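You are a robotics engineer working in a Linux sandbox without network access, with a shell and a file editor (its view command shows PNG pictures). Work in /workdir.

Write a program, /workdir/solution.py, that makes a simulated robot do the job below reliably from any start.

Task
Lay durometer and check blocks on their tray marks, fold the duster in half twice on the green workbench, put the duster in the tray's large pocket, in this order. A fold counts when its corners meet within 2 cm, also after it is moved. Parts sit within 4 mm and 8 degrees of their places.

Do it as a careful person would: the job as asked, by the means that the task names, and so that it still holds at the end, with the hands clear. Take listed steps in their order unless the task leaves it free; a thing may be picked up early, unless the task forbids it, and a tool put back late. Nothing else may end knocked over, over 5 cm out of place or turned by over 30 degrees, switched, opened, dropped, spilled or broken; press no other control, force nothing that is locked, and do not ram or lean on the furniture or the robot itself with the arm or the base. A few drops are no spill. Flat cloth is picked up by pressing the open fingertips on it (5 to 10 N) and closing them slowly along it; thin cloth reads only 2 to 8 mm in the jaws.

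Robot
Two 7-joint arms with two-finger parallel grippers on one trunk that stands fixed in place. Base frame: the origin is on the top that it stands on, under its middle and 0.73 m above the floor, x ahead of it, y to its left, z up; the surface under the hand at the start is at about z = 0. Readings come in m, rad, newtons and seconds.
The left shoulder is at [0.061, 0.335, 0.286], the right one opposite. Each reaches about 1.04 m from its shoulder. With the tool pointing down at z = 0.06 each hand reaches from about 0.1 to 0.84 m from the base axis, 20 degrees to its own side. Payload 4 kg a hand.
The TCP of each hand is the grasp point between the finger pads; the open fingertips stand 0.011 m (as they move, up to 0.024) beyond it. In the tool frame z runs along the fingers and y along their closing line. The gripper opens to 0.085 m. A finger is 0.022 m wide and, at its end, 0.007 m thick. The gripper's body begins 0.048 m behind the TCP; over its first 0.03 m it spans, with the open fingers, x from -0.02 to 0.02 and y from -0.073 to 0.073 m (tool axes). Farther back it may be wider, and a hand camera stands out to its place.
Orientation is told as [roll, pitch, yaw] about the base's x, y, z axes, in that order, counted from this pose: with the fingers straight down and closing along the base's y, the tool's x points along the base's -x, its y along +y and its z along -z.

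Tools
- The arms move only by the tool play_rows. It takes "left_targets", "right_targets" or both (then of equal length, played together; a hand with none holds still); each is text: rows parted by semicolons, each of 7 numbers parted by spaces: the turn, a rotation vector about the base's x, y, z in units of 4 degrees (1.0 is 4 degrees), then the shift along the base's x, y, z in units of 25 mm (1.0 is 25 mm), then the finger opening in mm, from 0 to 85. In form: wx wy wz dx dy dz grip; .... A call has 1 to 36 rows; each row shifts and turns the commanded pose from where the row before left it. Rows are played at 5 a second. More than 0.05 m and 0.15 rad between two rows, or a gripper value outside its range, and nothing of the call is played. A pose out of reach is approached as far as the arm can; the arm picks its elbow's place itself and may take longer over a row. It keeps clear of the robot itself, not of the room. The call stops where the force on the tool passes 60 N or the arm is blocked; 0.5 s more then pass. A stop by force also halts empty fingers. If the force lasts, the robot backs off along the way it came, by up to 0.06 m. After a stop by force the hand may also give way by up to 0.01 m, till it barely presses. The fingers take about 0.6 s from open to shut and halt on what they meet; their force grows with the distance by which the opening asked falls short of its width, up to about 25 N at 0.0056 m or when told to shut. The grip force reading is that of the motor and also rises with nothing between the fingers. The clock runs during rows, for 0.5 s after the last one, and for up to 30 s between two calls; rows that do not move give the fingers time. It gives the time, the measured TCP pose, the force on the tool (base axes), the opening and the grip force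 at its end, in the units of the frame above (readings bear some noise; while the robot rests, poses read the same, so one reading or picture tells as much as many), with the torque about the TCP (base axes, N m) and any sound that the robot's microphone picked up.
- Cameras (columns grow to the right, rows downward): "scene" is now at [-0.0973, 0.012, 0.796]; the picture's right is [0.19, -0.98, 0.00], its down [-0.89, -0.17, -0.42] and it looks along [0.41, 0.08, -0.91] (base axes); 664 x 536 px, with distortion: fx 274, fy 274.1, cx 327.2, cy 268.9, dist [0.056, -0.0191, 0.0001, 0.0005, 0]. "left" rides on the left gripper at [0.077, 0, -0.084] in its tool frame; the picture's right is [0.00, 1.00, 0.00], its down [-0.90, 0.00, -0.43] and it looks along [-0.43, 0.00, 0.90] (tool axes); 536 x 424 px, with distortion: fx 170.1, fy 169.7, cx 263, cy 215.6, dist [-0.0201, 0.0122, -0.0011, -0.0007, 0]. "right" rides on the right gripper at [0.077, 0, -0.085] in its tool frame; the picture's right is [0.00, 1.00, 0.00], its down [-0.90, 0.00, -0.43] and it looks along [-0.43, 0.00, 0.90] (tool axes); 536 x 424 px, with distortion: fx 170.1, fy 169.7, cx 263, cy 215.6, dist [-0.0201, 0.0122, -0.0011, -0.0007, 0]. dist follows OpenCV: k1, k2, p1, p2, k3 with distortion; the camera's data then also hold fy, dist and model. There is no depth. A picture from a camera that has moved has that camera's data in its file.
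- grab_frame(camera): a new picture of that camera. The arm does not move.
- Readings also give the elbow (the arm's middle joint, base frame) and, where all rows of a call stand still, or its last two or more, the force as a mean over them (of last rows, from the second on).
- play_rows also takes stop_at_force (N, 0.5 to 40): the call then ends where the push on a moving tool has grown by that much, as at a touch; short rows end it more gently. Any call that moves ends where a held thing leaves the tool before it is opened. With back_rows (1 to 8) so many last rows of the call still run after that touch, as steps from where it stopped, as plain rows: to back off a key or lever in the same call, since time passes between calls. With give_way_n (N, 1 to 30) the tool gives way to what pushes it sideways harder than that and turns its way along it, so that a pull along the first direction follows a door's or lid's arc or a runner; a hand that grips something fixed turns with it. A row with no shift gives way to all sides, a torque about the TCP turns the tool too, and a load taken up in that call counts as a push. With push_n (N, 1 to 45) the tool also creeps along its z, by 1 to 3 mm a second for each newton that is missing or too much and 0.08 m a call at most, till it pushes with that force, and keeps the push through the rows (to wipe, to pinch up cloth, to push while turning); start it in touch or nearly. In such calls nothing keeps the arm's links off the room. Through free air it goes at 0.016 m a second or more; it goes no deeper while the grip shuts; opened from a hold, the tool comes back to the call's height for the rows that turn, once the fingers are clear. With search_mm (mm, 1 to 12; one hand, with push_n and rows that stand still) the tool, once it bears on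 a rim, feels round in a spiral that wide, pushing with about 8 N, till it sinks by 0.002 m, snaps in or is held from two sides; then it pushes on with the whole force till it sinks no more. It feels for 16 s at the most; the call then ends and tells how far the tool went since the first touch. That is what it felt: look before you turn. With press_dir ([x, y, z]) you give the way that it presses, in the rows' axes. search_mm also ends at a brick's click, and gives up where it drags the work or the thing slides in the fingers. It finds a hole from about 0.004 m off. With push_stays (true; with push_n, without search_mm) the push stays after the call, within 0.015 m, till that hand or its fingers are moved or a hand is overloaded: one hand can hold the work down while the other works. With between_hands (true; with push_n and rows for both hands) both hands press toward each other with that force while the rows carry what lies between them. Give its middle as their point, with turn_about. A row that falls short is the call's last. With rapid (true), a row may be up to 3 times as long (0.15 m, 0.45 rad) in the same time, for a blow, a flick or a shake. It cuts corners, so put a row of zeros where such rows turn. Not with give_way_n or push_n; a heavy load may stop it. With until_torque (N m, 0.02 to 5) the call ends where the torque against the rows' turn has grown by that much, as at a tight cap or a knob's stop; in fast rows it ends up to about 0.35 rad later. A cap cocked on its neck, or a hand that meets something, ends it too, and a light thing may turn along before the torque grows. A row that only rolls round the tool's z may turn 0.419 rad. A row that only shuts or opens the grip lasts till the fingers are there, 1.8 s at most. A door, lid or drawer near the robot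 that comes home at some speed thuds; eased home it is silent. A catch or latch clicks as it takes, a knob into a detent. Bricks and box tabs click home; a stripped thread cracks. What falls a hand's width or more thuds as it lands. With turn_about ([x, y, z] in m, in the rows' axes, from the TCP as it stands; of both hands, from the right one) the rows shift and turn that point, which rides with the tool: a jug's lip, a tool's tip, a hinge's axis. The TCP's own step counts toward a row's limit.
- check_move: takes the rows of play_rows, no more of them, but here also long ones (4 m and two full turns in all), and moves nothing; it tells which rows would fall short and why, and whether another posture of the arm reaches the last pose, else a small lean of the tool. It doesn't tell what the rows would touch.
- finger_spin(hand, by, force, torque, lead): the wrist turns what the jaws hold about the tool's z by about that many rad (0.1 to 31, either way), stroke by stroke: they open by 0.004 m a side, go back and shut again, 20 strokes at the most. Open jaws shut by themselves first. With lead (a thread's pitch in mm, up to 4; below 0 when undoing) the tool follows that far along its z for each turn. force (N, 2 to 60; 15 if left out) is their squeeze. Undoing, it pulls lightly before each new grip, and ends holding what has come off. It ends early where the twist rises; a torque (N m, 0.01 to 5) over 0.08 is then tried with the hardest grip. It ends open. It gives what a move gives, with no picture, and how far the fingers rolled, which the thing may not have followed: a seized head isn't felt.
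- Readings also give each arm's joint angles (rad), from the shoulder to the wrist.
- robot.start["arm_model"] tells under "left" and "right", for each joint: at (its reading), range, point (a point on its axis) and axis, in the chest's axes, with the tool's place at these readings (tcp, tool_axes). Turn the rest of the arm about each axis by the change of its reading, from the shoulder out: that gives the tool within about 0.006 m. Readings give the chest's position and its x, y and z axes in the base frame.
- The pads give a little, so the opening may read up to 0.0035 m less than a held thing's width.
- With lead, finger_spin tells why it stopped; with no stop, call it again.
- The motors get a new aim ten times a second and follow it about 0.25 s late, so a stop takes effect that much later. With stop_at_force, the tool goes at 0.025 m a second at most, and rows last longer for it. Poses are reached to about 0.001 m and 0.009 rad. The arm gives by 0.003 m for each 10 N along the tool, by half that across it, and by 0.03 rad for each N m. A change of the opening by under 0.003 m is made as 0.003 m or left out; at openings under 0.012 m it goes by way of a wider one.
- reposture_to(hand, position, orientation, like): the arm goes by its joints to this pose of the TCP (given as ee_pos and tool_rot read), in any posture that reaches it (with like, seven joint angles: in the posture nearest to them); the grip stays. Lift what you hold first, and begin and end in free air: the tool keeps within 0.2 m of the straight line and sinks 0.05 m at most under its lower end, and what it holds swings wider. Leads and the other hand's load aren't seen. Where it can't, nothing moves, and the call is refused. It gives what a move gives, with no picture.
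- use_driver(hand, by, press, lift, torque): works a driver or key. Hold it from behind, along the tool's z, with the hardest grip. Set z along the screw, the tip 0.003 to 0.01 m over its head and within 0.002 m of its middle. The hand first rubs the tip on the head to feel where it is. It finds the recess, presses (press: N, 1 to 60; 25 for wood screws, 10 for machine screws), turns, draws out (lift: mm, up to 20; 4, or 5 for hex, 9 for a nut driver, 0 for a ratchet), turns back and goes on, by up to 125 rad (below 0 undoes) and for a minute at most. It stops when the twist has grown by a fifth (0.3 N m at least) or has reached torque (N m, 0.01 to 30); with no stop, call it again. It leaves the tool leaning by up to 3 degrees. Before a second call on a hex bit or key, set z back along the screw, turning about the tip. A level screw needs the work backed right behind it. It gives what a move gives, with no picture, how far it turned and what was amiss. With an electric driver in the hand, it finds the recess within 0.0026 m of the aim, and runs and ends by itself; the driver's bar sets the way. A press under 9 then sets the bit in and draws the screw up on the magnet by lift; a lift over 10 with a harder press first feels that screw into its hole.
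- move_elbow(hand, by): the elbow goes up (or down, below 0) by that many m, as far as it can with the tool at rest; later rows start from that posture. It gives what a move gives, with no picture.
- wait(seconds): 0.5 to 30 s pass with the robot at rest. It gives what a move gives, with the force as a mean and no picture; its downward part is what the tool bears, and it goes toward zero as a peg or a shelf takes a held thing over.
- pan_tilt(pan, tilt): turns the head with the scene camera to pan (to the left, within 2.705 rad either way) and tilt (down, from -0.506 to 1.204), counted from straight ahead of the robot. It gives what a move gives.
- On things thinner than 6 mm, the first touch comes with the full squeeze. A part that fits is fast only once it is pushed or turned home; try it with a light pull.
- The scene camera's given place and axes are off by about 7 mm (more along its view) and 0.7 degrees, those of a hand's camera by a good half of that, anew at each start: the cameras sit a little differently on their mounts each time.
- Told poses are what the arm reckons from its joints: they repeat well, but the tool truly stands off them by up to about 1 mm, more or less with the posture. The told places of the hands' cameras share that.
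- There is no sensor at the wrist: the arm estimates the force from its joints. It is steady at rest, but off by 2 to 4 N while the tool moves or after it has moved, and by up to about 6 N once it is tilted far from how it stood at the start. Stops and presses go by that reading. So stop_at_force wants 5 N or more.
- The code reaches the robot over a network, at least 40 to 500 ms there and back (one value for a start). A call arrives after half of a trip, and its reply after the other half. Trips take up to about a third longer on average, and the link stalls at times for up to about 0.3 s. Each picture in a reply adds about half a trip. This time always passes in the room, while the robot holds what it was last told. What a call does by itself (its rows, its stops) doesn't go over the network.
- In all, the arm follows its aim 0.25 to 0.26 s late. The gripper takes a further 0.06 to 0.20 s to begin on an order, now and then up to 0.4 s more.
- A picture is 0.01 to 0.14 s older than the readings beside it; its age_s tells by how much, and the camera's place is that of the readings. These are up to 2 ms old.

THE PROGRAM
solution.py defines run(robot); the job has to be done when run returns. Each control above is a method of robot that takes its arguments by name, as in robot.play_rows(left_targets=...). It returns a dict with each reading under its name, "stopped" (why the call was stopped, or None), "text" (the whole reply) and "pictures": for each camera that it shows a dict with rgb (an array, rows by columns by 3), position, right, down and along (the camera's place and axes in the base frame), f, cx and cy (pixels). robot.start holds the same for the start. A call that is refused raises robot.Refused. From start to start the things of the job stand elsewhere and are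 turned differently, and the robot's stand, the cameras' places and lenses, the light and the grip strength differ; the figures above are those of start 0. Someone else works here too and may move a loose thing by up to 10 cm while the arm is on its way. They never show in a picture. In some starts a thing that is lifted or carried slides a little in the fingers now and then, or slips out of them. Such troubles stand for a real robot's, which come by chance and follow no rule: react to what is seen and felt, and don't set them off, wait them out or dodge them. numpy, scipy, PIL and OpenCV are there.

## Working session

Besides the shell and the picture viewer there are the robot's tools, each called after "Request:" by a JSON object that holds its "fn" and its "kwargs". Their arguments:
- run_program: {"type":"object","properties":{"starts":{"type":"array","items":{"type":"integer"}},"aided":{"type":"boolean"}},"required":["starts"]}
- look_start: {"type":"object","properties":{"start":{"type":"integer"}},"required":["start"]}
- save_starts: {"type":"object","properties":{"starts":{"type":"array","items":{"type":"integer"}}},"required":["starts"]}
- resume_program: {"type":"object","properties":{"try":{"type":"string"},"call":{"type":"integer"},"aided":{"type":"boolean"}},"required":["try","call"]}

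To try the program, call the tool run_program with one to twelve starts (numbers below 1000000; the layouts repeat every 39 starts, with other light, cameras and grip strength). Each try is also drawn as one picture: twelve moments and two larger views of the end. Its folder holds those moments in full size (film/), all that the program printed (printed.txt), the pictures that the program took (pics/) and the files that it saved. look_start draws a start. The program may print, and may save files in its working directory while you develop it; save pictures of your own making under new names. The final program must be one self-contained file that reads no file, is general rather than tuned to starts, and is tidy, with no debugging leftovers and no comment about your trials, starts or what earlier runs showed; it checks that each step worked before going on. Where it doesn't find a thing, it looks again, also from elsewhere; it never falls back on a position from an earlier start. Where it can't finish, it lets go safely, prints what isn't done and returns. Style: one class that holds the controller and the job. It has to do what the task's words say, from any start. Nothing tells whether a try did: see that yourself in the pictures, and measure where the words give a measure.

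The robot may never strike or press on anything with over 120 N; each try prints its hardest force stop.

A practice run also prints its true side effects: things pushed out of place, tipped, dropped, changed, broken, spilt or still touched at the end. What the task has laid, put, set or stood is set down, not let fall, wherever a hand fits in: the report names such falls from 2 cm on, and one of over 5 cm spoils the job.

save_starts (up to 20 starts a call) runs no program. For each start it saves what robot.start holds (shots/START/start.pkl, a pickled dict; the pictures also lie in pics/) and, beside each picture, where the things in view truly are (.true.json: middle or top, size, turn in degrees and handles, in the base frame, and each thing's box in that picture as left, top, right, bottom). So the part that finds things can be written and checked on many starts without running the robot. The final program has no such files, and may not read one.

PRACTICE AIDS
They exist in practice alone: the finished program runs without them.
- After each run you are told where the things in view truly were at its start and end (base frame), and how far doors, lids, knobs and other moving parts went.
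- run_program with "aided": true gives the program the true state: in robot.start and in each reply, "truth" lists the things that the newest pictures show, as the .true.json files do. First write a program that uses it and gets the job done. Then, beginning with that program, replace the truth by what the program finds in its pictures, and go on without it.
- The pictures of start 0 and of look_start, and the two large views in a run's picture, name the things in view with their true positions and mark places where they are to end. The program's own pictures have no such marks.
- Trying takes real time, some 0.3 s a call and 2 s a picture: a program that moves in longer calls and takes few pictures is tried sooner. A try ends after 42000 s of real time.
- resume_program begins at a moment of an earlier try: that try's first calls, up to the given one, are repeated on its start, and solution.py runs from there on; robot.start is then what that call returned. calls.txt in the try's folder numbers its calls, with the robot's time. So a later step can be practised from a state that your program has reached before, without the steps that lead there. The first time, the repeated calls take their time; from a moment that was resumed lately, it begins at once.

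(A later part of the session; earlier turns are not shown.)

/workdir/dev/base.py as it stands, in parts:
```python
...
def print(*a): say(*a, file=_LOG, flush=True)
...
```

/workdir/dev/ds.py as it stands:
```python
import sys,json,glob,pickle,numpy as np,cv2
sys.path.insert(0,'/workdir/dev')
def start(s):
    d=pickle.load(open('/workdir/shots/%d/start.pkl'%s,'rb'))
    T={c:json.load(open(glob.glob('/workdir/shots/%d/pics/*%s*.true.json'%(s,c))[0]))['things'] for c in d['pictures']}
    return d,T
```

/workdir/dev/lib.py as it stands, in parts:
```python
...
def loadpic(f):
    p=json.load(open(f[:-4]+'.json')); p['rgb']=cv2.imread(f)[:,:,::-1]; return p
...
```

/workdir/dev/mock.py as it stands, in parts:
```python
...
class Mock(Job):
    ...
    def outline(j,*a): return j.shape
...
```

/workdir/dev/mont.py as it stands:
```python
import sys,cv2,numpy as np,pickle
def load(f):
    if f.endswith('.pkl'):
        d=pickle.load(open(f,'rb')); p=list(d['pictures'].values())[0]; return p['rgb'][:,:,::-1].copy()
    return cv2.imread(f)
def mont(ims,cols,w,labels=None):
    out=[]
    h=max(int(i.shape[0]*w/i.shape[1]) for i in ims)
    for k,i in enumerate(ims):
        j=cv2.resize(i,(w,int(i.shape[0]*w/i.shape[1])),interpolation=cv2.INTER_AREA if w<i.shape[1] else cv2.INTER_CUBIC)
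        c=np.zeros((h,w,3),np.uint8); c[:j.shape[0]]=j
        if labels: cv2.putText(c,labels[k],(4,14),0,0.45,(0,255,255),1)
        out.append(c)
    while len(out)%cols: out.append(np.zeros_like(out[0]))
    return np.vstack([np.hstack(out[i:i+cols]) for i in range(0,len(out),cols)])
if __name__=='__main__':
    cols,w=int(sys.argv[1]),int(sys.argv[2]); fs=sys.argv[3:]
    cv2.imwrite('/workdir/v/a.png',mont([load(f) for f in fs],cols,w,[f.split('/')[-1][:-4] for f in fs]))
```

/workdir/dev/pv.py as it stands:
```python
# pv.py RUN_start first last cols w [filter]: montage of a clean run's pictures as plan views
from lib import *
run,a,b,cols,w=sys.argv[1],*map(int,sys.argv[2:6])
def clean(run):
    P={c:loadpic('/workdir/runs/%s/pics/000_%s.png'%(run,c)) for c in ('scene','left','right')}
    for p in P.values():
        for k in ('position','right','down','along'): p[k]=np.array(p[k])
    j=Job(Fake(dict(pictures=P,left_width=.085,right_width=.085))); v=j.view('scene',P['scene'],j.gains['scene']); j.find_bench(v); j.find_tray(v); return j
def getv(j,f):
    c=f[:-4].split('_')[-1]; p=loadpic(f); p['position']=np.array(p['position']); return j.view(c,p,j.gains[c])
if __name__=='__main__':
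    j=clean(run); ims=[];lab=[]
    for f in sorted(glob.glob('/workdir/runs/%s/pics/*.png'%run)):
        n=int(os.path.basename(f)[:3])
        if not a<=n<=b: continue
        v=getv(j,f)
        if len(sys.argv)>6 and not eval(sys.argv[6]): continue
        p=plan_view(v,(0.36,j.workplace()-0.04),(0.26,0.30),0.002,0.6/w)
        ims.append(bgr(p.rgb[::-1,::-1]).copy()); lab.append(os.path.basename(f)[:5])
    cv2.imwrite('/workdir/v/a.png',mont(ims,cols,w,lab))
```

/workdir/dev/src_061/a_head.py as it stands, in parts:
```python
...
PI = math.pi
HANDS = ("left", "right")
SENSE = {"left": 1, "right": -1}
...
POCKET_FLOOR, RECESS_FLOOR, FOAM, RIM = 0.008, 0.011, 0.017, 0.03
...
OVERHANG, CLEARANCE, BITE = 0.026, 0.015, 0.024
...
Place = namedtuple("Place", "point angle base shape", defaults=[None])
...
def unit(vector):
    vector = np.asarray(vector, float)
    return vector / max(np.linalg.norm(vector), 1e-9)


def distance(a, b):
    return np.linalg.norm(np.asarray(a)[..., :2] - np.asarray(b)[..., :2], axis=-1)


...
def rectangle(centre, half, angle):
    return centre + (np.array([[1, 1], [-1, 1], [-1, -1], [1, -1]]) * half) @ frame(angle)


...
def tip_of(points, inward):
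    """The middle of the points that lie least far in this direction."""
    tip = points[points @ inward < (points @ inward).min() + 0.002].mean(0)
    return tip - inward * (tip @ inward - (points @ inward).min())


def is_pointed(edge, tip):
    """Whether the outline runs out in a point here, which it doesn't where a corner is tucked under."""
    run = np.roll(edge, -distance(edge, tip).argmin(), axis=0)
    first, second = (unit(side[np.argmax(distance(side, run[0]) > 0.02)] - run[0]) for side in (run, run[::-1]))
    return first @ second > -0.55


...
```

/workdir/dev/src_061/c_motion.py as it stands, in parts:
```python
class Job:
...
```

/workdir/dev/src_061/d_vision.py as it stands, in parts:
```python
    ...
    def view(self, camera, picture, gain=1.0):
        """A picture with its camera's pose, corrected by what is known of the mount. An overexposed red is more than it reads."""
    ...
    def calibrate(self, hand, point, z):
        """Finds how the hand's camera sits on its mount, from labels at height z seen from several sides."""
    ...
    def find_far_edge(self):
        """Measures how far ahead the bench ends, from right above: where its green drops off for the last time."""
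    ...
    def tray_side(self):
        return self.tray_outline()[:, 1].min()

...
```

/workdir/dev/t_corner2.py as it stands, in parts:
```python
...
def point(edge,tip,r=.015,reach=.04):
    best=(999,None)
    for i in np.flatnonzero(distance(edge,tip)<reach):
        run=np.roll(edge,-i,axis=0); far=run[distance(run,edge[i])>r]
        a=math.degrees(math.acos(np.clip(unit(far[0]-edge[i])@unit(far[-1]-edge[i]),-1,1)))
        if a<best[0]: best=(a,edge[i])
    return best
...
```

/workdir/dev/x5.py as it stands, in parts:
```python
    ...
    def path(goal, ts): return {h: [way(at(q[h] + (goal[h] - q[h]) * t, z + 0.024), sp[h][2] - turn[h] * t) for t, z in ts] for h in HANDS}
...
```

View /workdir/v/a.png

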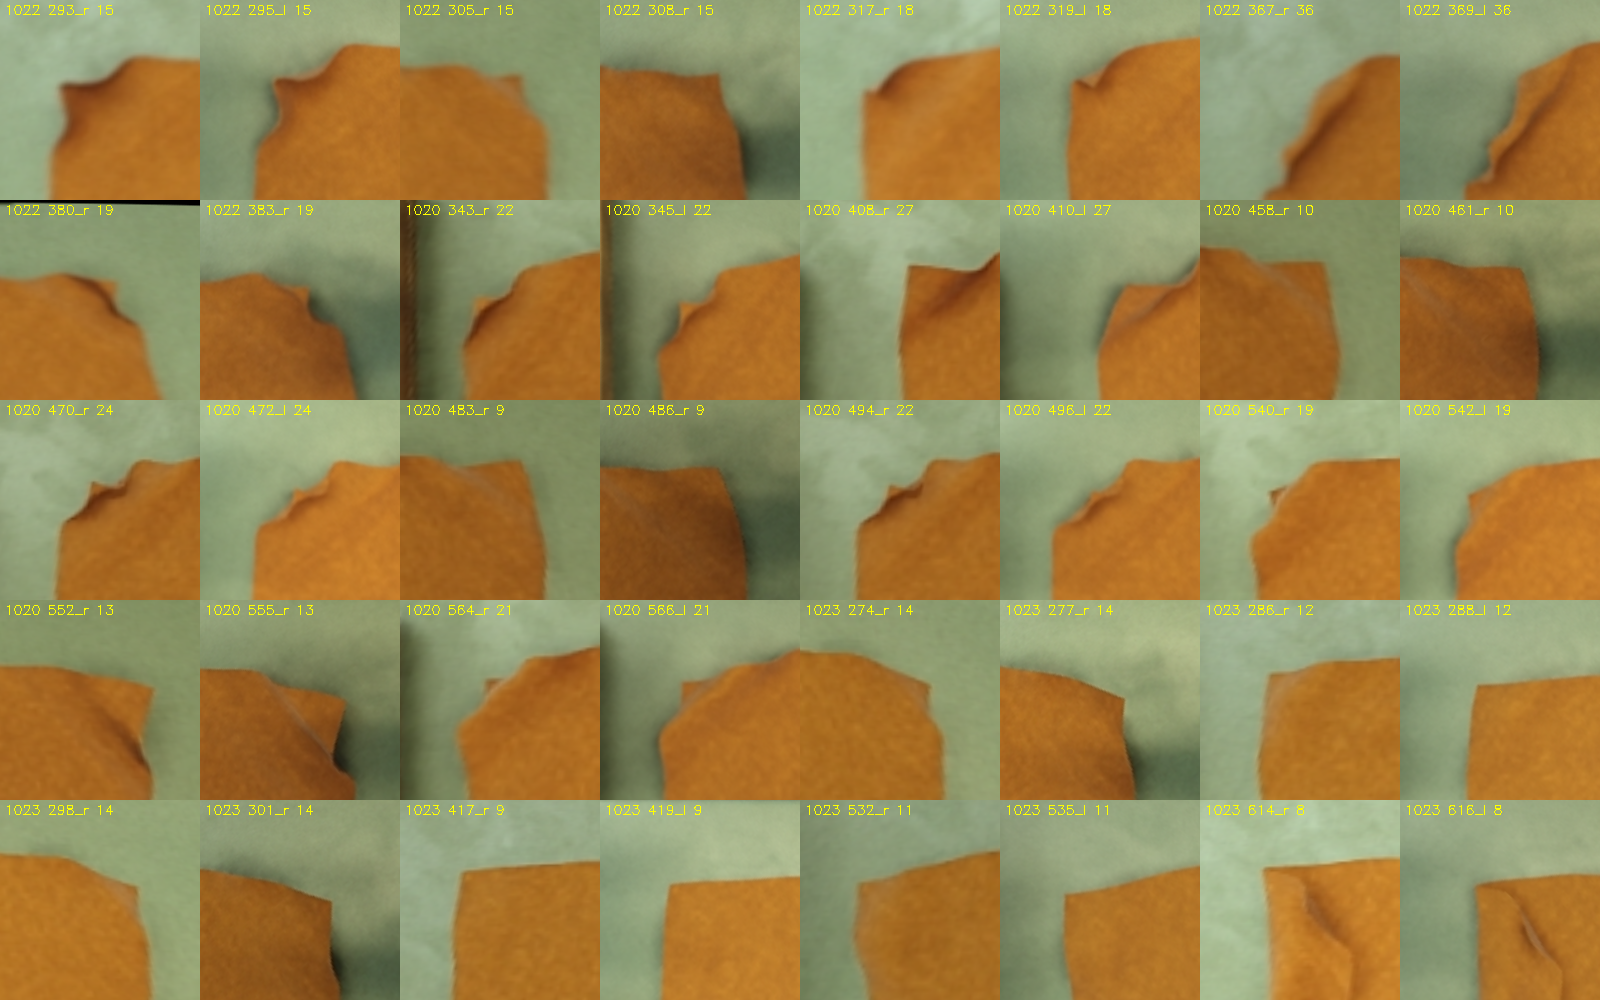

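```bash
cd /workdir; grep -n "def \|mounts\|calibrated" src/d_vision.py | cut -c1-150; sed -n '/def find_far_edge/,/^$/p;/def calibrate/,/^$/p;/def survey/,/^$/p;/def viewpoint/,/^$/p;/def look_at/,/^$/p' src/d_vision.py src/e_parts.py; sed -n 250,256p runs/061_start1022/calls.txt; cat dev/trace.py
```

```text
4:    def view(self, camera, picture, gain=1.0):
9:        mount = self.mounts[camera]
14:    def look(self, camera):
17:    def balance(self, camera, picture):
23:    def viewpoint(self, hand, point, z, yaw=None, ahead=CAMERA_OFFSET):
37:    def look_at(self, hand, point, z, yaw=None, ahead=CAMERA_OFFSET):
43:    def calibrate(self, hand, point, z):
54:        def misses(mount):
66:                self.mounts[hand] += fit.x * doubt
67:                self.calibrated.add(hand)
71:    def spots(self, view, colour, near, z, reach):
90:    def lettered(self, view, colour, near, z, reach):
93:    def lettering(self, plan, ink):
102:    def label(self, view, colour, near, z, reach):
106:    def fit_box(self, view, edge, z, guess):
108:        def misses(x):
116:    def square(self, view, colour, near, base, shape, reach):
132:    def tumbled(self, view, colour, near, reach):
143:    def disc(self, view, centre, z):
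156:    def durometer(self, view, near, base, reach):
173:    def neck(self, view, dial, base):
190:    def keyhole(self, view, near, reach):
204:    def askew(self, view, name, near, reach):
216:    def part(self, view, name, near, reach=0.12):
225:    def mark(self, view, name, near, reach=0.12):
232:    def overview(self, view, z=0.01):
235:    def bench_top(self, plan):
239:    def find_bench(self, view):
244:    def find_far_edge(self):
255:    def find_heap(self, view):
266:    def find_tray(self, view):
281:    def note_mark(self, name, mark):
284:    def in_tray(self, point):
287:    def tray_outline(self):
290:    def tray_side(self):
293:    def pocket_outline(self):
296:    def support(self, point):
302:    def candidates(self, view, name):
    def viewpoint(self, hand, point, z, yaw=None, ahead=CAMERA_OFFSET):
        """A waypoint at height z from which the point lies so far beside the tool's axis, on the camera's side."""
        now, axis, options = self.pose(hand)[3], -normal(towards(self.azimuth(hand, point))), []
        for turn in self.easy_yaw(hand, point) + np.linspace(-2.2, 2.2, 15) if yaw is None else [yaw]:
            for lean in sorted(np.arange(-0.7, 0.71, 0.1), key=abs):
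                axes = attitude(turn, lean * axis)
                beside = at(point, 0.0) - ahead * axes[:, 0]
                position = beside + axes[:, 2] * (z - beside[2]) / axes[2, 2]
                strain = self.strain(hand, position, lean * axis)
                options.append((100 * strain + abs(lean) + 0.1 * abs(turn - now), way(position, turn, None, lean * axis)))
                if strain == 0:
                    break
        return min(options, key=lambda option: option[0])[1]

    def look_at(self, hand, point, z, yaw=None, ahead=CAMERA_OFFSET):
        """Takes a picture of the point with one hand, while the other makes room."""
        other = HANDS[hand == "left"]
        self.travel({hand: self.viewpoint(hand, point, z, yaw, ahead), **self.parking(other)})
        return self.look(hand)

    def calibrate(self, hand, point, z):
        """Finds how the hand's camera sits on its mount, from labels at height z seen from several sides."""
        easy, sightings = self.easy_yaw(hand, point), []
        stations = [(-1.9, 0.02, 0.10), (-0.9, 0.11, 0.08), (0.0, 0.02, 0.14), (0.9, 0.077, 0.08), (1.9, 0.05, 0.10)]
        for turn, ahead, height in stations[::1 if self.pose(hand)[3] < easy else -1]:
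            view = self.look_at(hand, point, height, easy + turn, ahead)
            for colour in BLOCKS:
                label = self.label(view, colour, point, z, 0.055)
                if label is not None:
                    sightings.append((colour, view, view.axes @ (at(label, z) - view.place)))

    def find_far_edge(self):
        """Measures how far ahead the bench ends, from right above: where its green drops off for the last time."""
        guess = np.array([self.bench[:, 0].max() - 0.02, self.tray_side() - 0.1])
        plan = plan_view(self.look_at("left", guess - (0.02, 0.0), 0.1, PI), guess, (0.06, 0.08), 0.0, 0.0005)
        red, green, blue = np.median(plan.rgb, axis=1).T
        drops = np.convolve((2 * green - red - blue) / (green + 0.05), np.repeat([-0.1, 0.1], 10), "valid")
        if drops.max() < 0.03:
            raise Setback("the bench's far edge was not found")
        last = np.flatnonzero(drops > 0.6 * drops.max())[-1]
        self.far_edge = plan.grid[10 + max(range(max(last - 10, 0), last + 1), key=drops.__getitem__), 0, 0]

    def survey(self):
        """Finds the bench, the tray, the duster and, roughly, the parts."""
        view = self.view("scene", self.robot.start["pictures"]["scene"], self.gains["scene"])
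        self.find_bench(view)
        self.find_marks(view)
        self.find_heap(view)
        for name in SHAPES:
            for point in self.candidates(view, name)[:1]:
                self.places[name] = Place(point, 0.0, 0.0)

250 507.4 s play_rows
251 512.4 s play_rows
252 514.5 s play_rows
253 520.1 s play_rows
254 520.2 s grab_frame
255 523.2 s play_rows
256 523.2 s grab_frame
import traceback, functools
def near_truth(j, name, point):
    T = [t for t in j.state.get('truth', []) if t['name'] == ('dial durometer' if name == 'durometer' else 'check block')]
    return min(T, key=lambda t: distance(t['centre'], point)) if T else None
_look = Job.look
def look(j, camera):
    r = j.robot.grab_frame(camera=camera); j.state['truth'] = r.get('truth', []); _N[0] += 1
    v = j.view(camera, r['pictures'][camera], j.gains[camera])
    pickle.dump(dict(picture=r['pictures'][camera], camera=camera, gain=j.gains[camera], mount=j.mounts[camera].copy(), truth=r.get('truth', []), state={k: v for k, v in j.state.items() if k not in ('pictures', 'arm_model')}), open('look_%03d.pkl' % _N[0], 'wb'))
    return v
Job.look = look
def fmt(x):
    if isinstance(x, Place): return 'P(%.1f %.1f a%.1f z%.0f%s)' % (1000 * x.point[0], 1000 * x.point[1], math.degrees(x.angle), 1000 * x.base, ' TIP%.2f' % x.shape.tipping if x.shape and x.shape.tipping else ' ASKEW' if x.shape in ASKEW.values() else '')
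    if isinstance(x, Corner): return 'C(%.0f %.0f in%.0f a%.0f b%.0f)' % (*(1000 * x.tip), math.degrees(heading(x.inward)), math.degrees(x.angle), 1000 * x.blunt)
    if isinstance(x, Pinch): return 'Pi(%.0f %.0f y%.2f w%.0f)' % (*(1000 * x.anchor), x.yaw, x.opening)
    if isinstance(x, Sheet): return 'S(%s %s a%.0f b%s E%.2f)' % (mm(x.middle), mm(2 * x.half), math.degrees(x.angle), mm([c.blunt for c in x.corners]), share(x.edge))
    if isinstance(x, dict): return '{' + ' '.join(k[0] + ':' + fmt(v) for k, v in x.items()) + '}'
    if isinstance(x, np.ndarray) and x.size > 8: return 'E%.2f' % share(x) if x.ndim == 2 and x.shape[1] == 2 else '..'
    if isinstance(x, Hold): return 'H(%s %s %.2f %.1f%s)' % (x.hand[0], x.name[0], x.pitch, x.turn, ' ASKEW' if x.shape is ASKEW[x.name] else '')
    if isinstance(x, View): return 'view%d' % _N[0]
    if isinstance(x, np.ndarray): return str(x.round(3).tolist())
    if isinstance(x, (float, np.floating)): return '%.4f' % x
    if isinstance(x, (tuple, list)): return '[' + ' '.join(fmt(y) for y in x) + ']'
    return str(x)
def trace(name, after=None):
    f = getattr(Job, name)
    @functools.wraps(f)
    def g(j, *a, **k):
        try: r = f(j, *a, **k)
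        except TROUBLES as e: log('%.0f' % j.state['t'], name, fmt(a), 'SETBACK', e, '' if isinstance(e, Setback) else traceback.format_exc()); raise
        log('%.0f' % j.state['t'], name, fmt(a), '->', fmt(r), after(j, a, r) if after else '')
        return r
    setattr(Job, name, g)
def cmp_truth(j, a, r):
    t = r and near_truth(j, a[1], r.point)
    return 'err %s yaw %.1f z %s tilt %s' % ((1000 * (r.point - t['centre'][:2])).round(1), math.degrees(wrap(r.angle - math.radians(t['yaw']))), t['centre'][2], t['tilt']) if t else ''
def held(j, a, r):
    t = near_truth(j, a[1], j.position('left')); p = j.pose('left')
    return 'held rel %s z %.4f yaw %.1f tilt %s' % ((1000 * frame(p[3]) @ (t['centre'][:2] - p[:2])).round(1), t['centre'][2] - p[2], t['yaw'] - math.degrees(wrap(p[3])), t['tilt']) if t else ''
trace('part', cmp_truth); trace('mark', held); trace('calibrate', lambda j, a, r: str(j.mounts[a[0]].round(4)))
trace('pick', lambda j, a, r: 'w %s' % j.width(r[0].hand)); trace('lower', lambda j, a, r: 'touch' if j.state['stopped'] else ''); trace('seated'); trace('lay');

def cloth(j, a=None, r=None):
    d = truth(j, 'duster')
    return 'view%d ' % _N[0] + (' '.join(mm(c) for c in d[0]['own_corners']) + ' open %s top %s' % (d[0]['lies_open'], d[0]['top_z']) if d else '')
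def hands(j, a=None, r=None): return ' '.join('%s%s w%.1f F%s' % (h[0], mm(j.position(h)), 1000 * j.width(h), np.round(j.state[h + '_contact_force']).astype(int).tolist()) for h in HANDS)
trace('gather', hands); trace('spread', hands); trace('tauten', hands)
trace('whole_outline', cloth)
_raise = Job.raise_elbow
def raise_elbow(j, h):
    q = list(j.state[h + '_joint angles']); t = j.state['t']; _raise(j, h)
    if t != j.state['t']: log('reposture', h, q, j.state[h + '_joint angles'], j.state['t'] - t)
Job.raise_elbow = raise_elbow
def guarded(j, f):
    try: f(j)
    except Exception: log(traceback.format_exc()); print(traceback.format_exc()[-200:])
    log('done', j.state['t'], time.time() - _T0)

def gapstr(j):
    d = truth(j, 'duster')
    if not d: return ''
    C = np.array(d[0]['own_corners']); D = [(np.linalg.norm(C[a] - C[b]), a, b) for a in range(4) for b in range(a)]
    return ' gaps ' + ' '.join('%d%d%s' % (a, b, mm(C[a] - C[b])) for n, a, b in D if n < 0.08) + ' max %d' % (1000 * max([n for n, a, b in D if n < 0.08] or [0]))
trace('sheet', lambda j, a, r: cloth(j) + gapstr(j)); trace('examine', cloth)
for n in ('trail', 'drape', 'best_side', 'spread_out', 'fold_sheet', 'fold_strip', 'lift_in', 'put_down', 'fetch', 'hand_over', 'search', 'insert'): trace(n)
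trace('find_tray_by_parts', lambda j, a, r: fmt(j.tray) + str([t['centre'] for t in truth(j, 'wooden kit tray')]))
trace('outline_in_tray', lambda j, a, r: cloth(j) + gapstr(j) + (' ' + fmt(sheet_of(r)) + ' out %.3f' % outside(r, j.pocket_outline()).max() if r is not None else ''))
def peek(j, camera, tag):
    j.look(camera); log('%.0f' % j.state['t'], 'peek', tag, cloth(j), gapstr(j), hands(j))
class Enough(Exception): pass
def limit(j, seconds):
    end = j.state['t'] + seconds; play = j.play
    def limited(rows, **k):
        if j.state['t'] > end: raise Enough()
        return play(rows, **k)
    j.play = limited
```

```bash
cd /workdir; sed -n 53,69p src/d_vision.py; grep -n "calibrate" -B3 -A3 src/e_parts.py | cut -c1-160; cd dev; python3 - <<'EOF'
import sys; sys.argv=['','x','0','0','0','0']
from pv import *
run='061_start1022'; j=clean(run)
print(j.bench, j.tray)
for f in sorted(glob.glob('/workdir/runs/%s/pics/*.png'%run))[:62]:
    v=getv(j,f); print(os.path.basename(f)[:5],v.place.round(3).tolist(),v.axes[2].round(2).tolist(),end=' | ')
EOF
```

```text
        def misses(mount):
            hits = {}
            for colour, view, ray in sightings:
                place = view.place + view.axes.T @ mount[:3]
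                ray = view.axes.T @ Rotation.from_rotvec(mount[3:]).inv().apply(ray)
                hits.setdefault(colour, []).append(place[:2] + ray[:2] * (z - place[2]) / ray[2])
            return np.concatenate([(hit - np.mean(hit, axis=0)).ravel() for hit in hits.values()])

        if len(sightings) >= 4:
            doubt = np.array([0.003] * 3 + [0.005] * 3)
            fit = least_squares(lambda x: np.append(misses(x * doubt) / 0.0003, x), np.zeros(6), loss="soft_l1", f_scale=2)
            if np.median(np.abs(misses(fit.x * doubt))) < 0.0005:
                self.mounts[hand] += fit.x * doubt
                self.calibrated.add(hand)

    # ------------------------------------------------ finding parts and marks
111-            raise Setback("it does not lie still")
112-        grasp = grasp._replace(yaw=grasp.yaw + change)
113-        goal, tilt = self.grasp_pose(place, grasp)
114:        opening = 1000 * grasp.width + (16 if hand in self.calibrated else 26)
115-        if not self.move({hand: [way(goal + 0.05 * UP, grasp.yaw, opening, tilt), way(goal + 0.024 * UP, tilt=tilt)]}):
116-            raise Setback("the hand does not get to it")
117-        arrived = self.move({hand: way(goal, tilt=tilt)}, stop_at_force=12)
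--
283-                rough = mishaps > 2 and mishaps % 2
284-                place = place._replace(shape=ASKEW[name]) if rough else place
285-                handy = name == BLOCKS[-1] or name in BLOCKS and 0.3 < self.radius("right", place.point) < 0.56
286:                if handy and "right" not in self.calibrated and mishaps < 2 and place.shape is BLOCK:
287:                    self.calibrate("right", place.point, place.base + BLOCK.height)
288-                hold, final = self.pick(name, place, (mishaps // 2 - rough) % 3)
289-                if not final:
290-                    self.hand_over(hold)
--
321-
322-    def lay_parts(self):
323-        for _ in range(3):
324:            self.calibrate("left", self.in_tray(MARKS["red"]), RECESS_FLOOR)
325:            if "left" in self.calibrated:
326-                break
327-            self.find_marks(self.look("left"))
328-        self.find_tray(self.look("left"))
[[ 0.52   0.707]
 [-0.182  0.707]
 [-0.182 -0.412]
 [ 0.52  -0.412]] Place(point=array([0.3174, 0.403 ]), angle=1.6140468297928416, base=0.0, shape=None)
000_l [0.404, 0.252, 0.333] [0.43, 0.0, -0.9] | 000_r [0.421, -0.216, 0.325] [0.43, 0.0, -0.9] | 000_s [-0.105, 0.02, 0.792] [0.34, 0.12, -0.93] | 002_l [0.403, 0.412, 0.185] [0.14, 0.41, -0.9] | 005_l [0.401, 0.492, 0.166] [-0.27, 0.34, -0.9] | 007_l [0.478, 0.466, 0.225] [-0.44, 0.0, -0.9] | 010_l [0.422, 0.466, 0.165] [-0.27, -0.33, -0.9] | 012_l [0.414, 0.492, 0.185] [0.14, -0.41, -0.9] | 013_l [0.414, 0.492, 0.185] [0.14, -0.41, -0.9] | 014_s [-0.105, 0.02, 0.792] [0.34, 0.12, -0.93] | 016_l [0.434, -0.065, 0.169] [-0.22, -0.37, -0.9] | 019_l [0.414, -0.072, 0.171] [0.41, -0.13, -0.9] | 026_l [0.414, 0.339, 0.162] [-0.0, 0.43, -0.9] | 034_l [0.416, 0.34, 0.18] [0.01, 0.43, -0.9] | 035_s [-0.105, 0.02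, 0.792] [0.34, 0.12, -0.93] | 037_l [0.139, -0.106, 0.169] [-0.07, 0.43, -0.9] | 040_l [0.141, -0.118, 0.17] [0.19, 0.38, -0.9] | 048_l [0.417, 0.413, 0.169] [-0.0, -0.43, -0.9] | 055_l [0.416, 0.414, 0.181] [0.0, -0.43, -0.9] | 056_s [-0.105, 0.02, 0.792] [0.34, 0.12, -0.93] | 058_r [0.336, -0.341, 0.169] [-0.25, -0.35, -0.9] | 060_r [0.341, -0.358, 0.169] [-0.06, -0.43, -0.9] | 073_r [0.435, -0.051, 0.184] [0.41, -0.12, -0.9] | 075_r [0.459, -0.059, 0.164] [0.12, -0.41, -0.9] | 078_r [0.492, -0.013, 0.224] [-0.25, -0.35, -0.9] | 080_r [0.428, -0.061, 0.164] [-0.43, -0.02, -0.9] | 083_r [0.494, -0.104, 0.184] [-0.26, 0.35, -0.9] | 086_l [0.459, -0.06, 0.171] [0.38, 0.2, -0.9] | 093_l [0.416, 0.454, 0.168] [-0.01, 0.43, -0.9] | 100_l [0.416, 0.454, 0.18] [-0.0, 0.43, -0.9] | 101_s [-0.105, 0.02, 0.792] [0.34, 0.12, -0.93] | 103_r [0.315, -0.234, 0.169] [-0.04, 0.43, -0.9] | 106_l [0.325, -0.255, 0.17] [0.18, 0.39, -0.9] | 113_l [0.415, 0.491, 0.166] [0.0, 0.43, -0.9] | 119_l [0.415, 0.492, 0.18] [-0.0, 0.43, -0.9] | 122_l [0.416, 0.338, 0.182] [0.0, 0.43, -0.9] | 124_l [0.416, 0.416, 0.18] [-0.01, 0.43, -0.9] | 126_l [0.416, 0.452, 0.181] [-0.0, 0.43, -0.9] | 128_l [0.416, 0.491, 0.18] [-0.0, 0.44, -0.9] | 130_l [0.479, 0.168, 0.186] [-0.43, -0.0, -0.9] | 133_s [-0.105, 0.02, 0.792] [0.34, 0.12, -0.93] | 134_s [-0.105, 0.02, 0.792] [0.34, 0.12, -0.93] | 136_r [0.321, 0.087, 0.374] [-0.43, -0.0, -0.9] | 144_s [-0.105, 0.02, 0.792] [0.34, 0.12, -0.93] | 146_l [0.315, -0.091, 0.185] [-0.42, -0.06, -0.9] | 156_r [0.463, -0.041, 0.304] [-0.44, -0.0, -0.9] | 163_s [-0.105, 0.02, 0.792] [0.34, 0.12, -0.93] | 164_s [-0.105, 0.02, 0.792] [0.34, 0.12, -0.93] | 166_r [0.329, -0.08, 0.375] [-0.43, -0.0, -0.9] | 173_s [-0.105, 0.02, 0.792] [0.34, 0.12, -0.93] | 176_r [0.345, -0.209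, 0.304] [-0.43, -0.0, -0.9] | 178_r [0.378, -0.285, 0.303] [-0.44, -0.0, -0.9] | 185_s [-0.105, 0.02, 0.792] [0.34, 0.12, -0.93] | 187_l [0.361, -0.047, 0.185] [-0.43, 0.0, -0.9] | 196_r [0.456, -0.055, 0.303] [-0.43, -0.0, -0.9] | 198_r [0.425, -0.06, 0.184] [0.13, -0.41, -0.9] | 208_r [0.339, -0.029, 0.374] [-0.43, 0.0, -0.9] | 215_s [-0.105, 0.02, 0.792] [0.34, 0.12, -0.93] | 217_l [0.41, -0.032, 0.185] [-0.43, 0.07, -0.9] | 224_l [0.41, -0.032, 0.185] [-0.43, 0.06, -0.9] | 233_s [-0.105, 0.02, 0.792] [0.34, 0.12, -0.93] | 234_s [-0.105, 0.02, 0.792] [0.34, 0.12, -0.93] | 
```

```bash
cd /workdir/dev; cat > ckc.py <<'EOF'
# ckc.py RUN_start : checkpoint text for a clean run, from its pictures
import sys
run=sys.argv[1]; sys.argv=['','x','0','0','0','0']
from pv import *
def revive(run):
    j=clean(run); fs=sorted(glob.glob('/workdir/runs/%s/pics/*.png'%run))[3:]
    j.pose=lambda h: np.zeros(6)-9
    for hand in HANDS:
        F=[f for f in fs if f.endswith(hand+'.png')]; Z=[loadpic(f)['position'][2] for f in F]
        for k in range(len(F)-5):
            if np.abs(np.array(Z[k:k+5])-.085-(.1,.08,.14,.08,.1)).max()<.012:
                P=F[k:k+5]; v=getv(j,P[2]); ahead=unit(v.axes[2][:2]); point=v.place[:2]+.057*ahead
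                it=iter(P); j.look_at=lambda *a: getv(j,next(it))
                j.calibrate(hand,point,RECESS_FLOOR if hand=='left' else .02); break
    for f in fs:
        v=getv(j,f)
        if f.endswith('left.png') and abs(v.place[2]-.185)<.004 and v.axes[2][0]<-.42 and abs(v.place[0]-j.bench[:,0].max()+.04)<.02 and abs(v.place[1]-j.tray_side()+.1)<.02:
            j.look_at=lambda *a: v; j.find_far_edge(); break
    return j
if __name__=='__main__':
    j=revive(run)
    print('CK =',dict(mounts={k:v.round(5).tolist() for k,v in j.mounts.items()},gains={k:np.round(v,4).tolist() for k,v in j.gains.items()},far_edge=round(float(j.far_edge),4),B=j.bench.mean(0).round(4).tolist(),T=j.tray.point.round(4).tolist()))
EOF
python3 ckc.py 061_start1022; cat lib.py | head -40
cat > t85.py <<'EOF'
# lower corners in fold 1: tip, box estimate, truth
from lib import *
import re
for run in sorted(glob.glob('/workdir/runs/05[2-9]_start*')):
    if not os.path.exists(run+'/log.txt'): continue
    L=open(run+'/log.txt').read(); j=None
    for m in re.finditer(r'lower_corners \[\[(\S+) (\S+)\] -0.0400 1\] -> (.*?) view(\d+)',L):
        y,span,n=float(m[1]),float(m[2]),int(m[4])
        for k in (n-1,n):
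            f=run+'/look_%03d.pkl'%k
            if not os.path.exists(f): continue
            d=pickle.load(open(f,'rb')); hand=d['camera']
            B=[t for t in d['truth'] if t['name']=='green workbench']; D=[t for t in d['truth'] if t['name']=='duster']
            if hand=='scene' or not D or not B: continue
            j=Job.__new__(Job); j.mounts={hand:d['mount']}; j.bench=rectangle(np.array(B[0]['top'][:2]),np.array([.35,.55]),0.); j.tray=Place(np.array([3,3.]),PI/2,0.)
            v=j.view(hand,d['picture'],d['gain']); fe=B[0]['top'][0]+.35; guess=np.array([fe-.04,y+SENSE[hand]*(span/2+BITE)])
            try: e=j.outline(v,guess,.12,.001)
            except Setback: continue
            tip=tip_of(e[distance(e,guess)<.065],unit((-1,-SENSE[hand])))
            near=e[distance(e,tip)<.075]; box=np.array([near[:,0].max(),SENSE[hand]*(SENSE[hand]*near[:,1]).max()])
            C=np.array(D[0]['own_corners']); C=C[C[:,2]<.05]; c=C[distance(C,tip).argmin()]
            s=np.array([1,SENSE[hand]])
            print(run[-12:],k,hand[0],'hem %.0f'%(1000*(c[0]-fe)),'z %.0f'%(1000*c[2]),'tip-true',(1000*(tip-c[:2])*s).round(),'box-true',(1000*(box-c[:2])*s).round(),'blunt %.0f'%(1000*distance(e,box).min()),is_pointed(e,tip))
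EOF
python3 t85.py
```

```text
import sys,glob,json,os,pickle
import numpy as np,cv2
np.set_printoptions(precision=4,suppress=True,linewidth=200)
src=''.join(open(f).read() for f in sorted(glob.glob('/workdir/src/[a-y]_*.py')))
exec(compile(src,'sol','exec'),globals())
sys.path.insert(0,'/workdir/dev')
from ds import start
from mont import mont
class Fake:
    def __init__(s,d): s.start=d
def job(s):
    d,T=start(s); return Job(Fake(d)),d,T
def loadpic(f):
    p=json.load(open(f[:-4]+'.json')); p['rgb']=cv2.imread(f)[:,:,::-1]; return p
def bgr(x): return (np.clip(x,0,1)[:,:,::-1]*255).astype(np.uint8)
def lookv(f):
    d=pickle.load(open('/workdir/runs/'+f,'rb')); j=Job.__new__(Job); j.mounts={d['camera']:d['mount']}; j.state=d['state']
    return j,j.view(d['camera'],d['picture'],d['gain']),d
054_start120 68 l hem -30 z 16 tip-true [-1. -7.] box-true [5. 8.] blunt 16 True
054_start120 69 r hem -29 z 1 tip-true [-3.  0.] box-true [-1.  7.] blunt 7 True
054_start127 67 l hem -25 z 2 tip-true [-1. -2.] box-true [-1.  2.] blunt 3 True
054_start127 68 r hem -34 z 1 tip-true [-1.  0.] box-true [4. 6.] blunt 8 True
054_start141 52 l hem -32 z 2 tip-true [-2. -1.] box-true [0. 7.] blunt 8 True
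054_start141 53 r hem -39 z 1 tip-true [-3. -0.] box-true [2. 5.] blunt 7 True
054_start141 103 l hem -31 z 1 tip-true [ 0. -2.] box-true [2. 6.] blunt 8 True
054_start141 104 r hem -53 z 10 tip-true [-1.  2.] box-true [17. 18.] blunt 25 False
054_start141 105 l hem -39 z 1 tip-true [-1. -1.] box-true [2. 5.] blunt 6 True
054_start141 106 r hem -54 z 10 tip-true [-6. 10.] box-true [14. 19.] blunt 22 False
054_start141 107 l hem -38 z 1 tip-true [-1. -1.] box-true [3. 5.] blunt 7 True
054_start141 108 r hem -54 z 10 tip-true [-6. 10.] box-true [15. 19.] blunt 22 False
054_start154 57 l hem -45 z 3 tip-true [-2. -3.] box-true [3. 3.] blunt 8 True
054_start154 58 r hem -42 z 4 tip-true [-1. -1.] box-true [2. 7.] blunt 8 True
/054_start20 68 l hem -40 z 1 tip-true [-1. -2.] box-true [ 5. 10.] blunt 13 True
/054_start20 69 r hem -38 z 1 tip-true [-0. -0.] box-true [2. 6.] blunt 7 True
/054_start33 57 l hem -46 z 3 tip-true [-1.  1.] box-true [4. 4.] blunt 5 True
/054_start33 58 r hem -33 z 3 tip-true [-2. -2.] box-true [-1. 11.] blunt 12 True
/054_start33 79 l hem -24 z 1 tip-true [ 0. -0.] box-true [ 6. 10.] blunt 11 True
/054_start33 80 r hem -36 z 3 tip-true [-1. -2.] box-true [7. 1.] blunt 8 True
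057_start120 5 l hem -28 z 17 tip-true [ 0. -6.] box-true [7. 5.] blunt 12 True
057_start120 6 r hem -14 z 1 tip-true [-3. -0.] box-true [-2.  9.] blunt 9 TrueTraceback (most recent call last):
  File "/workdir/dev/ckc.py", line 21, in <module>
    j=revive(run)
  File "/workdir/dev/ckc.py", line 6, in revive
    j=clean(run); fs=sorted(glob.glob('/workdir/runs/%s/pics/*.png'%run))[3:]
  File "/workdir/dev/pv.py", line 5, in clean
    P={c:loadpic('/workdir/runs/%s/pics/000_%s.png'%(run,c)) for c in ('scene','left','right')}
         ~~~~~~~^^^^^^^^^^^^^^^^^^^^^^^^^^^^^^^^^^^^^^^^^^^^
  File "/workdir/dev/lib.py", line 14, in loadpic
    p=json.load(open(f[:-4]+'.json')); p['rgb']=cv2.imread(f)[:,:,::-1]; return p
                ~~~~^^^^^^^^^^^^^^^^
FileNotFoundError: [Errno 2] No such file or directory: '/workdir/runs/x/pics/000_scene.json'
```

```bash
cd /workdir/dev; sed -i "s/^run=sys.argv\[1\]; sys.argv/RUN=sys.argv[1]; sys.argv/; s/j=revive(run)$/j=revive(RUN)/" ckc.py; python3 ckc.py 061_start1022; diff src_054/h_fold.py src_061/h_fold.py | cut -c1-170 | head -120; diff src_054/a_head.py src_061/a_head.py | grep -n "OVERH\|CLEAR\|SLANT"
cat > t86.py <<'EOF'
import sys
A=sys.argv[1:]; sys.argv=['','x']
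from ckc import *
for run in A:
    j=revive(run); fs=sorted(glob.glob('/workdir/runs/%s/pics/*.png'%run)); V=[getv(j,f) for f in fs]
    for k,(f,v) in enumerate(zip(fs,V)):
        if f.endswith('right.png') and k>40 and fs[k-1].endswith('left.png') and abs(v.place[2]-.171)<.003 and abs(v.place[0]-j.far_edge+.034)<.005:
            for hand,vv in (('left',V[k-1]),('right',v)):
                y=(V[k-1].place[1]+v.place[1])/2; guess=np.array([j.far_edge-.02,y+SENSE[hand]*.165]); e=j.outline(vv,guess,.12,.001)
                tip=tip_of(e[distance(e,guess)<.065],unit((-1,-SENSE[hand]))); near=e[distance(e,tip)<.075]
                print(run,os.path.basename(f),hand,'fe %.4f'%j.far_edge,'tip',(1000*(tip-(j.far_edge,y))).round(),'deficit %.0f'%(1000*(near[:,0].max()-tip[0])),vv.place.round(3))
EOF
python3 t86.py 061_start1023 061_start1027 061_start1029 061_start1032 061_start1020
```

```text
CK = {'mounts': {'scene': [0.0, 0.0, 0.0, 0.0, 0.0, 0.0], 'left': [0.0048, 0.00284, 0.00438, -0.00588, 0.00428, -0.00356], 'right': [0.00142, -0.00022, 0.00308, -0.0024, -0.00319, 0.0011]}, 'gains': {'scene': [1.0016, 1.1581, 1.2488], 'left': [0.8672, 0.9975, 1.0543], 'right': [0.9054, 1.0, 1.0274]}, 'far_edge': 0.5195, 'B': [0.169, 0.1475], 'T': [0.3174, 0.403]}
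5c5
<         """Presses on the duster at the spots and takes it along. A station tells where their middle is then, and how far it has turned."""
---
>         """Presses on the duster at the spots and takes it along. A station tells their middle and how far it has turned."""
12,13c12,14
<         self.travel({**self.parking("left"), **{hand: self.jaws(hand, pin, opening, 0.045) for hand, pin in pins(middle, 0.0).items()}})
<         heights = self.press(pins(middle, 0.0), 0.025)
---
>         first = pins(middle, 0.0)
>         self.travel({**self.parking("left"), **{hand: self.jaws(hand, pin, opening, 0.045) for hand, pin in first.items()}})
>         heights = self.press(first, 0.025)
27a29
>         path = [(-0.18, 0.3), (-0.2, 0.65), (-0.205, 1.0), (-0.19, 1.3), (-0.17, PI / 2), (beyond, PI / 2)]
29,30c31
<                    *[(np.array([self.far_edge + ahead, self.workplace()]), turn - strip.angle)
<                      for ahead, turn in ((-0.18, 0.3), (-0.2, 0.65), (-0.205, 1.0), (-0.19, 1.3), (-0.17, PI / 2), (beyond, PI / 2))])
---
>                    *[(np.array([self.far_edge + ahead, self.workplace()]), turn - strip.angle) for ahead, turn in path])
38c39
<         """The waypoint of a hand that points in from its own side, with the lower fingertip at this place. It splays so as to reach."""
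---
>         """The waypoint of a hand that points in from its own side, with its lower fingertip here. It splays so as to reach."""
52c53
<         if not 0.011 < edge[np.abs(edge[:, 1] - side) < 0.025, 0].max() - self.far_edge < 0.042:
---
>         if not 0.008 < edge[np.abs(edge[:, 1] - side) < 0.025, 0].max() - self.far_edge < 0.042:
57,59c58
<         """Moves the hands beside the bench's edge. The path tells how far they are in from the duster's sides, how high and how open."""
<         self.move({hand: [self.sideways(hand, np.array([self.far_edge + CLEARANCE, side - SENSE[hand] * inside, z]), SLANT, 0.0, SPLAY, opening)
<                           for inside, z, opening in path] for hand, side in sides.items()}, **options)
---
>         """Moves the hands beside the bench's edge.
61,62c60,70
<     def clamp(self, width):
<         """Takes the two corners that hang over the bench's far edge by their faces."""
---
>         The path tells how far they are out from it and in from the duster's sides, how high and how open.
>         """
>         x = self.far_edge + CLEARANCE
>         self.move({hand: [self.sideways(hand, np.array([x + out, side - SENSE[hand] * inside, z]), SLANT, 0.0, SPLAY, opening)
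>                           for out, inside, z, opening in path] for hand, side in sides.items()}, **options)
> 
>     def clamp(self, width, sweeps=(0.0, 0.0)):
>         """Takes the two corners that hang over the bench's far edge by their faces.
> 
>         Fingers that sweep outwards as they rise straighten a drooping hem, which they would else tuck under.
>         """
64,66c72,75
<         under = [(-0.03, 0.05, 70.0), (-0.02, -0.038, 70.0), (inside, -0.038, 70.0), (inside, -0.014, 60.0)]
<         shut = [(inside, -0.004, 44.0), (inside, -0.002, 28.0), (inside, -0.001, 14.0), (BITE, 0.0, 0.0)]
<         for _ in range(2):
---
>         for sweep in sweeps:
>             under = [(0.0, -0.03, 0.05, 70.0), (0.0, -0.02, -0.038 - sweep, 70.0), (0.0, inside + 3 * sweep, -0.038 - sweep, 70.0),
>                      (0.0, inside + 3 * sweep, -0.036, 70.0), (sweep, inside, -0.014, 60.0), (sweep, inside, -0.004, 44.0)]
>             shut = [(0.0, inside, -0.002, 28.0), (0.0, inside, -0.001, 14.0), (0.0, BITE, 0.0, 0.0)]
69c78,79
<             sides = {hand: self.overhang(hand, guess) for hand, guess in self.abreast(self.far_edge, self.workplace(), width).items()}
---
>             guesses = self.abreast(self.far_edge, self.workplace(), width)
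>             sides = {hand: self.overhang(hand, guess) for hand, guess in guesses.items()}
73c83
<             self.scoop(sides, under + shut, step=[0.045, 0.03, 0.02, 0.01] + [0.006] * 4, hold=2)
---
>             self.scoop(sides, under + shut, step=[0.045, 0.03, 0.02] + [0.007] * 6, hold=2)
83c93
<         """Takes the clamped corners along. A station tells how far beyond the bench's edge they are, how high, and how the hands stand."""
---
>         """Takes the clamped corners along. A station tells their place beyond the bench's edge, their height and the stance."""
101,104c111,116
<         points = {hand: middle + unit(point - middle) * min(distance(point, middle), clamp.span / 2) for hand, point in points.items()}
<         self.convey(self.clamped({hand: point - (math.copysign(0.012, excess), 0.0) for hand, point in points.items()}, height + 0.03, *stance),
<                     self.clamped(points, height, *stance), step=0.015, pressing=True)
<         self.move({hand: [self.sideways(hand, at(point + out * towards(SENSE[hand] * (PI / 2 - stance[2])), height + rise), *stance, opening)
---
>         reach = min(distance(*points.values()), clamp.span) / 2
>         points = {hand: middle + reach * unit(point - middle) for hand, point in points.items()}
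>         short = {hand: point - (math.copysign(0.012, excess), 0.0) for hand, point in points.items()}
>         self.convey(self.clamped(short, height + 0.03, *stance), self.clamped(points, height, *stance), step=0.015, pressing=True)
>         outward = {hand: towards(SENSE[hand] * (PI / 2 - stance[2])) for hand in HANDS}
>         self.move({hand: [self.sideways(hand, at(point + out * outward[hand], height + rise), *stance, opening)
109,110c121,122
<         """Hangs the duster up by its far corners, draws its lower half in over the bench's edge, and lays the upper half back onto it."""
<         clamp = self.clamp(SIDE)
---
>         """Hangs the duster up by its far corners, draws its lower half in over the bench's edge and lays the rest back on it."""
>         clamp = self.clamp(SIDE, (0.005, 0.002))
118c130
<                 return self.lay_on(clamp, tips, 0.006, 0.01, (0.8, 0.0, SPLAY), 16.0)
---
>                 return self.lay_on(clamp, tips, 0.001, 0.01, (0.8, 0.0, SPLAY), 16.0)
124,125c136,137
<         self.lead(clamp, (-0.005, 0.035, SLANT, 0.3, SPLAY), (-0.067, 0.105, SLANT, 0.8, 0.2), (-0.137, 0.16, SLANT, 1.3, 0.3),
<                   (-0.197, 0.14, 0.95, 1.8, 0.4), (-0.242, 0.09, 0.8, 2.1, 0.5), step=0.025)
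---
>         self.lead(clamp, (-0.005, 0.035, SLANT, 0.3, SPLAY), (-0.067, 0.088, SLANT, 0.8, 0.2), (-0.137, 0.13, SLANT, 1.3, 0.3),
>                   (-0.197, 0.115, 0.95, 1.8, 0.4), (-0.242, 0.08, 0.8, 2.1, 0.5), step=0.025)
135c147
<                 or creasing(view, edge, z, [sheet.corners[k].tip for k in loose]) > 3.8):
---
>                 or creasing(view, edge, z, [sheet.corners[k].tip for k in loose]) > 4.0):
152c164,165
<         self.lay_on(clamp, self.abreast(pocket[0] + SIDE / 4, pocket[1], SIDE / 2), 0.018, POCKET_FLOOR + 0.012, (0.55, 0.0, SPLAY), 24.0)
---
>         tips = self.abreast(pocket[0] + SIDE / 4, pocket[1], SIDE / 2)
>         self.lay_on(clamp, tips, 0.018, POCKET_FLOOR + 0.012, (0.55, 0.0, SPLAY), 24.0)
16:> HEM_OVERHANGS = (0.0195, 0.0165, 0.0225)Traceback (most recent call last):
  File "/workdir/dev/t86.py", line 7, in <module>
    if f.endswith('right.png') and k>40 and fs[k-1].endswith('left.png') and abs(v.place[2]-.171)<.003 and abs(v.place[0]-j.far_edge+.034)<.005:
                                                                                                               ~~~~~~~~~~^~~~~~~~~~~
TypeError: unsupported operand type(s) for -: 'float' and 'NoneType'
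```

```bash
cd /workdir/dev; sed -i "s/ and abs(v.place\[0\]-j.bench\[:,0\].max()+.04)<.02 and abs(v.place\[1\]-j.tray_side()+.1)<.02:/ and abs(v.place[0]-j.bench[:,0].max()+.04)<.035 and abs(v.place[1]-j.tray_side()+.1)<.04:/" ckc.py; timeout 500 python3 t86.py 061_start1023 061_start1027 061_start1029 061_start1020 061_start1032
```

```text
Traceback (most recent call last):
  File "/workdir/dev/t86.py", line 7, in <module>
    if f.endswith('right.png') and k>40 and fs[k-1].endswith('left.png') and abs(v.place[2]-.171)<.003 and abs(v.place[0]-j.far_edge+.034)<.005:
                                                                                                               ~~~~~~~~~~^~~~~~~~~~~
TypeError: unsupported operand type(s) for -: 'float' and 'NoneType'
```

```bash
cd /workdir/dev; timeout 500 python3 - <<'EOF'
import sys; sys.argv=['','x']
from ckc import *
run='061_start1023'; j=clean(run)
print(j.bench[:,0].max(), j.tray_side())
for f in sorted(glob.glob('/workdir/runs/%s/pics/*left.png'%run)):
    p=loadpic(f)
    if p['along'][0]<-.41 and abs(p['position'][2]-.185)<.01: print(os.path.basename(f),np.round(p['position'],3))
EOF
```

```text
0.5290000000000006 0.1824673669342453
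162_left.png [0.489 0.12  0.185]
176_left.png [ 0.346 -0.096  0.185]
184_left.png [ 0.346 -0.096  0.185]
214_left.png [ 0.44  -0.113  0.185]
242_left.png [ 0.338 -0.088  0.186]
344_left.png [ 0.386 -0.09   0.185]
398_left.png [0.414 0.009 0.186]
433_left.png [0.61  0.135 0.176]
459_left.png [ 0.369 -0.093  0.184]
488_left.png [ 0.45  -0.107  0.185]
514_left.png [ 0.437 -0.08   0.185]
577_left.png [ 0.386 -0.084  0.185]
597_left.png [0.201 0.127 0.181]
606_left.png [0.203 0.127 0.181]
648_left.png [0.61  0.071 0.175]
666_left.png [0.611 0.07  0.176]
```

```bash
cd /workdir/dev; sed -i "s/abs(v.place\[2\]-.185)<.004 and v.axes\[2\]\[0\]<-.42/abs(v.place[2]-.185)<.009 and v.axes[2][0]<-.41/" ckc.py; sed -i "s/abs(v.place\[2\]-.171)<.003 and abs(v.place\[0\]-j.far_edge+.034)<.005/abs(v.place[2]-.171)<.008 and abs(v.place[0]-j.far_edge+.034)<.009/" t86.py; timeout 560 python3 t86.py 061_start1023 061_start1027 061_start1029 061_start1020 061_start1032; grep -h "lead\|peek" ../runs/057_start120/log.txt | cut -c1-200
```

```text
061_start1023 325_right.png left fe 0.5205 tip [ -8. 167.] deficit 4 [0.487 0.184 0.175]
061_start1023 325_right.png right fe 0.5205 tip [ -11. -150.] deficit 10 [ 0.487 -0.237  0.166]
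061_start1023 441_right.png left fe 0.5205 tip [  4. 156.] deficit 4 [0.487 0.184 0.173]
061_start1023 441_right.png right fe 0.5205 tip [ -10. -156.] deficit 17 [ 0.485 -0.24   0.167]
061_start1023 557_right.png left fe 0.5205 tip [ -9. 158.] deficit 2 [0.486 0.18  0.174]
061_start1023 557_right.png right fe 0.5205 tip [ -22. -150.] deficit 15 [ 0.487 -0.242  0.167]
061_start1023 639_right.png left fe 0.5205 tip [ 10. 153.] deficit 5 [0.487 0.179 0.174]
061_start1023 639_right.png right fe 0.5205 tip [   9. -164.] deficit 4 [ 0.485 -0.242  0.167]
061_start1027 297_right.png left fe 0.5205 tip [ -1. 162.] deficit 2 [0.481 0.014 0.169]
061_start1027 297_right.png right fe 0.5205 tip [  -7. -151.] deficit 6 [ 0.483 -0.405  0.166]
061_start1029 234_right.png left fe 0.5700 tip [  1. 170.] deficit 6 [0.536 0.058 0.179]
061_start1029 234_right.png right fe 0.5700 tip [   9. -150.] deficit 3 [ 0.535 -0.361  0.177]
061_start1020 228_right.png left fe 0.5705 tip [ -4. 162.] deficit 1 [0.536 0.061 0.174]
061_start1020 228_right.png right fe 0.5705 tip [ -16. -158.] deficit 6 [ 0.537 -0.355  0.172]
061_start1032 208_right.png left fe 0.5710 tip [-10. 159.] deficit 4 [0.536 0.121 0.175]
061_start1032 208_right.png right fe 0.5710 tip [  -7. -163.] deficit 4 [ 0.538 -0.302  0.166]
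448 peek clamped view3 (642 -25 13) (630 -342 9) (315 -342 1) (385 -91 12) open 0.94 top 0.018  gaps  max 0 l(639 -20 16) w1.9 F[-3, 4, 1] r(639 -346 12) w1.6 F[2, -2, 0]
   lead l(641 -22 52) w1.6 F[0, 2, -6] r(642 -345 52) w1.6 F[0, -2, 0] q7 0.4 0.7
450 peek lifted view4 (644 -27 51) (634 -342 47) (318 -336 2) (392 -85 12) open 0.94 top 0.051  gaps  max 0 l(641 -22 52) w1.6 F[0, 2, -6] r(642 -345 52) w1.6 F[0, -2, 0]
   lead l(664 -22 358) w1.6 F[-1, 3, -5] r(660 -345 356) w1.6 F[2, -1, 0] q7 0.8 1.1
   lead l(393 -22 167) w1.6 F[0, 3, -4] r(394 -345 167) w1.6 F[2, -2, -2] q7 0.9 1.5
   lead l(514 -22 97) w1.6 F[-2, 3, -4] r(515 -345 97) w1.6 F[1, -2, -1] q7 0.6 1.0
465 peek landed view7 (595 -28 23) (594 -320 23) (607 -329 1) (597 -12 13) open 0.5 top 0.024  gaps 21(13 -9 -22) 30(2 16 -10) max 27 l(593 -25 28) w1.6 F[-1, 2, -2] r(605 -324 26) w1.6 F[1, -2, 0]
```

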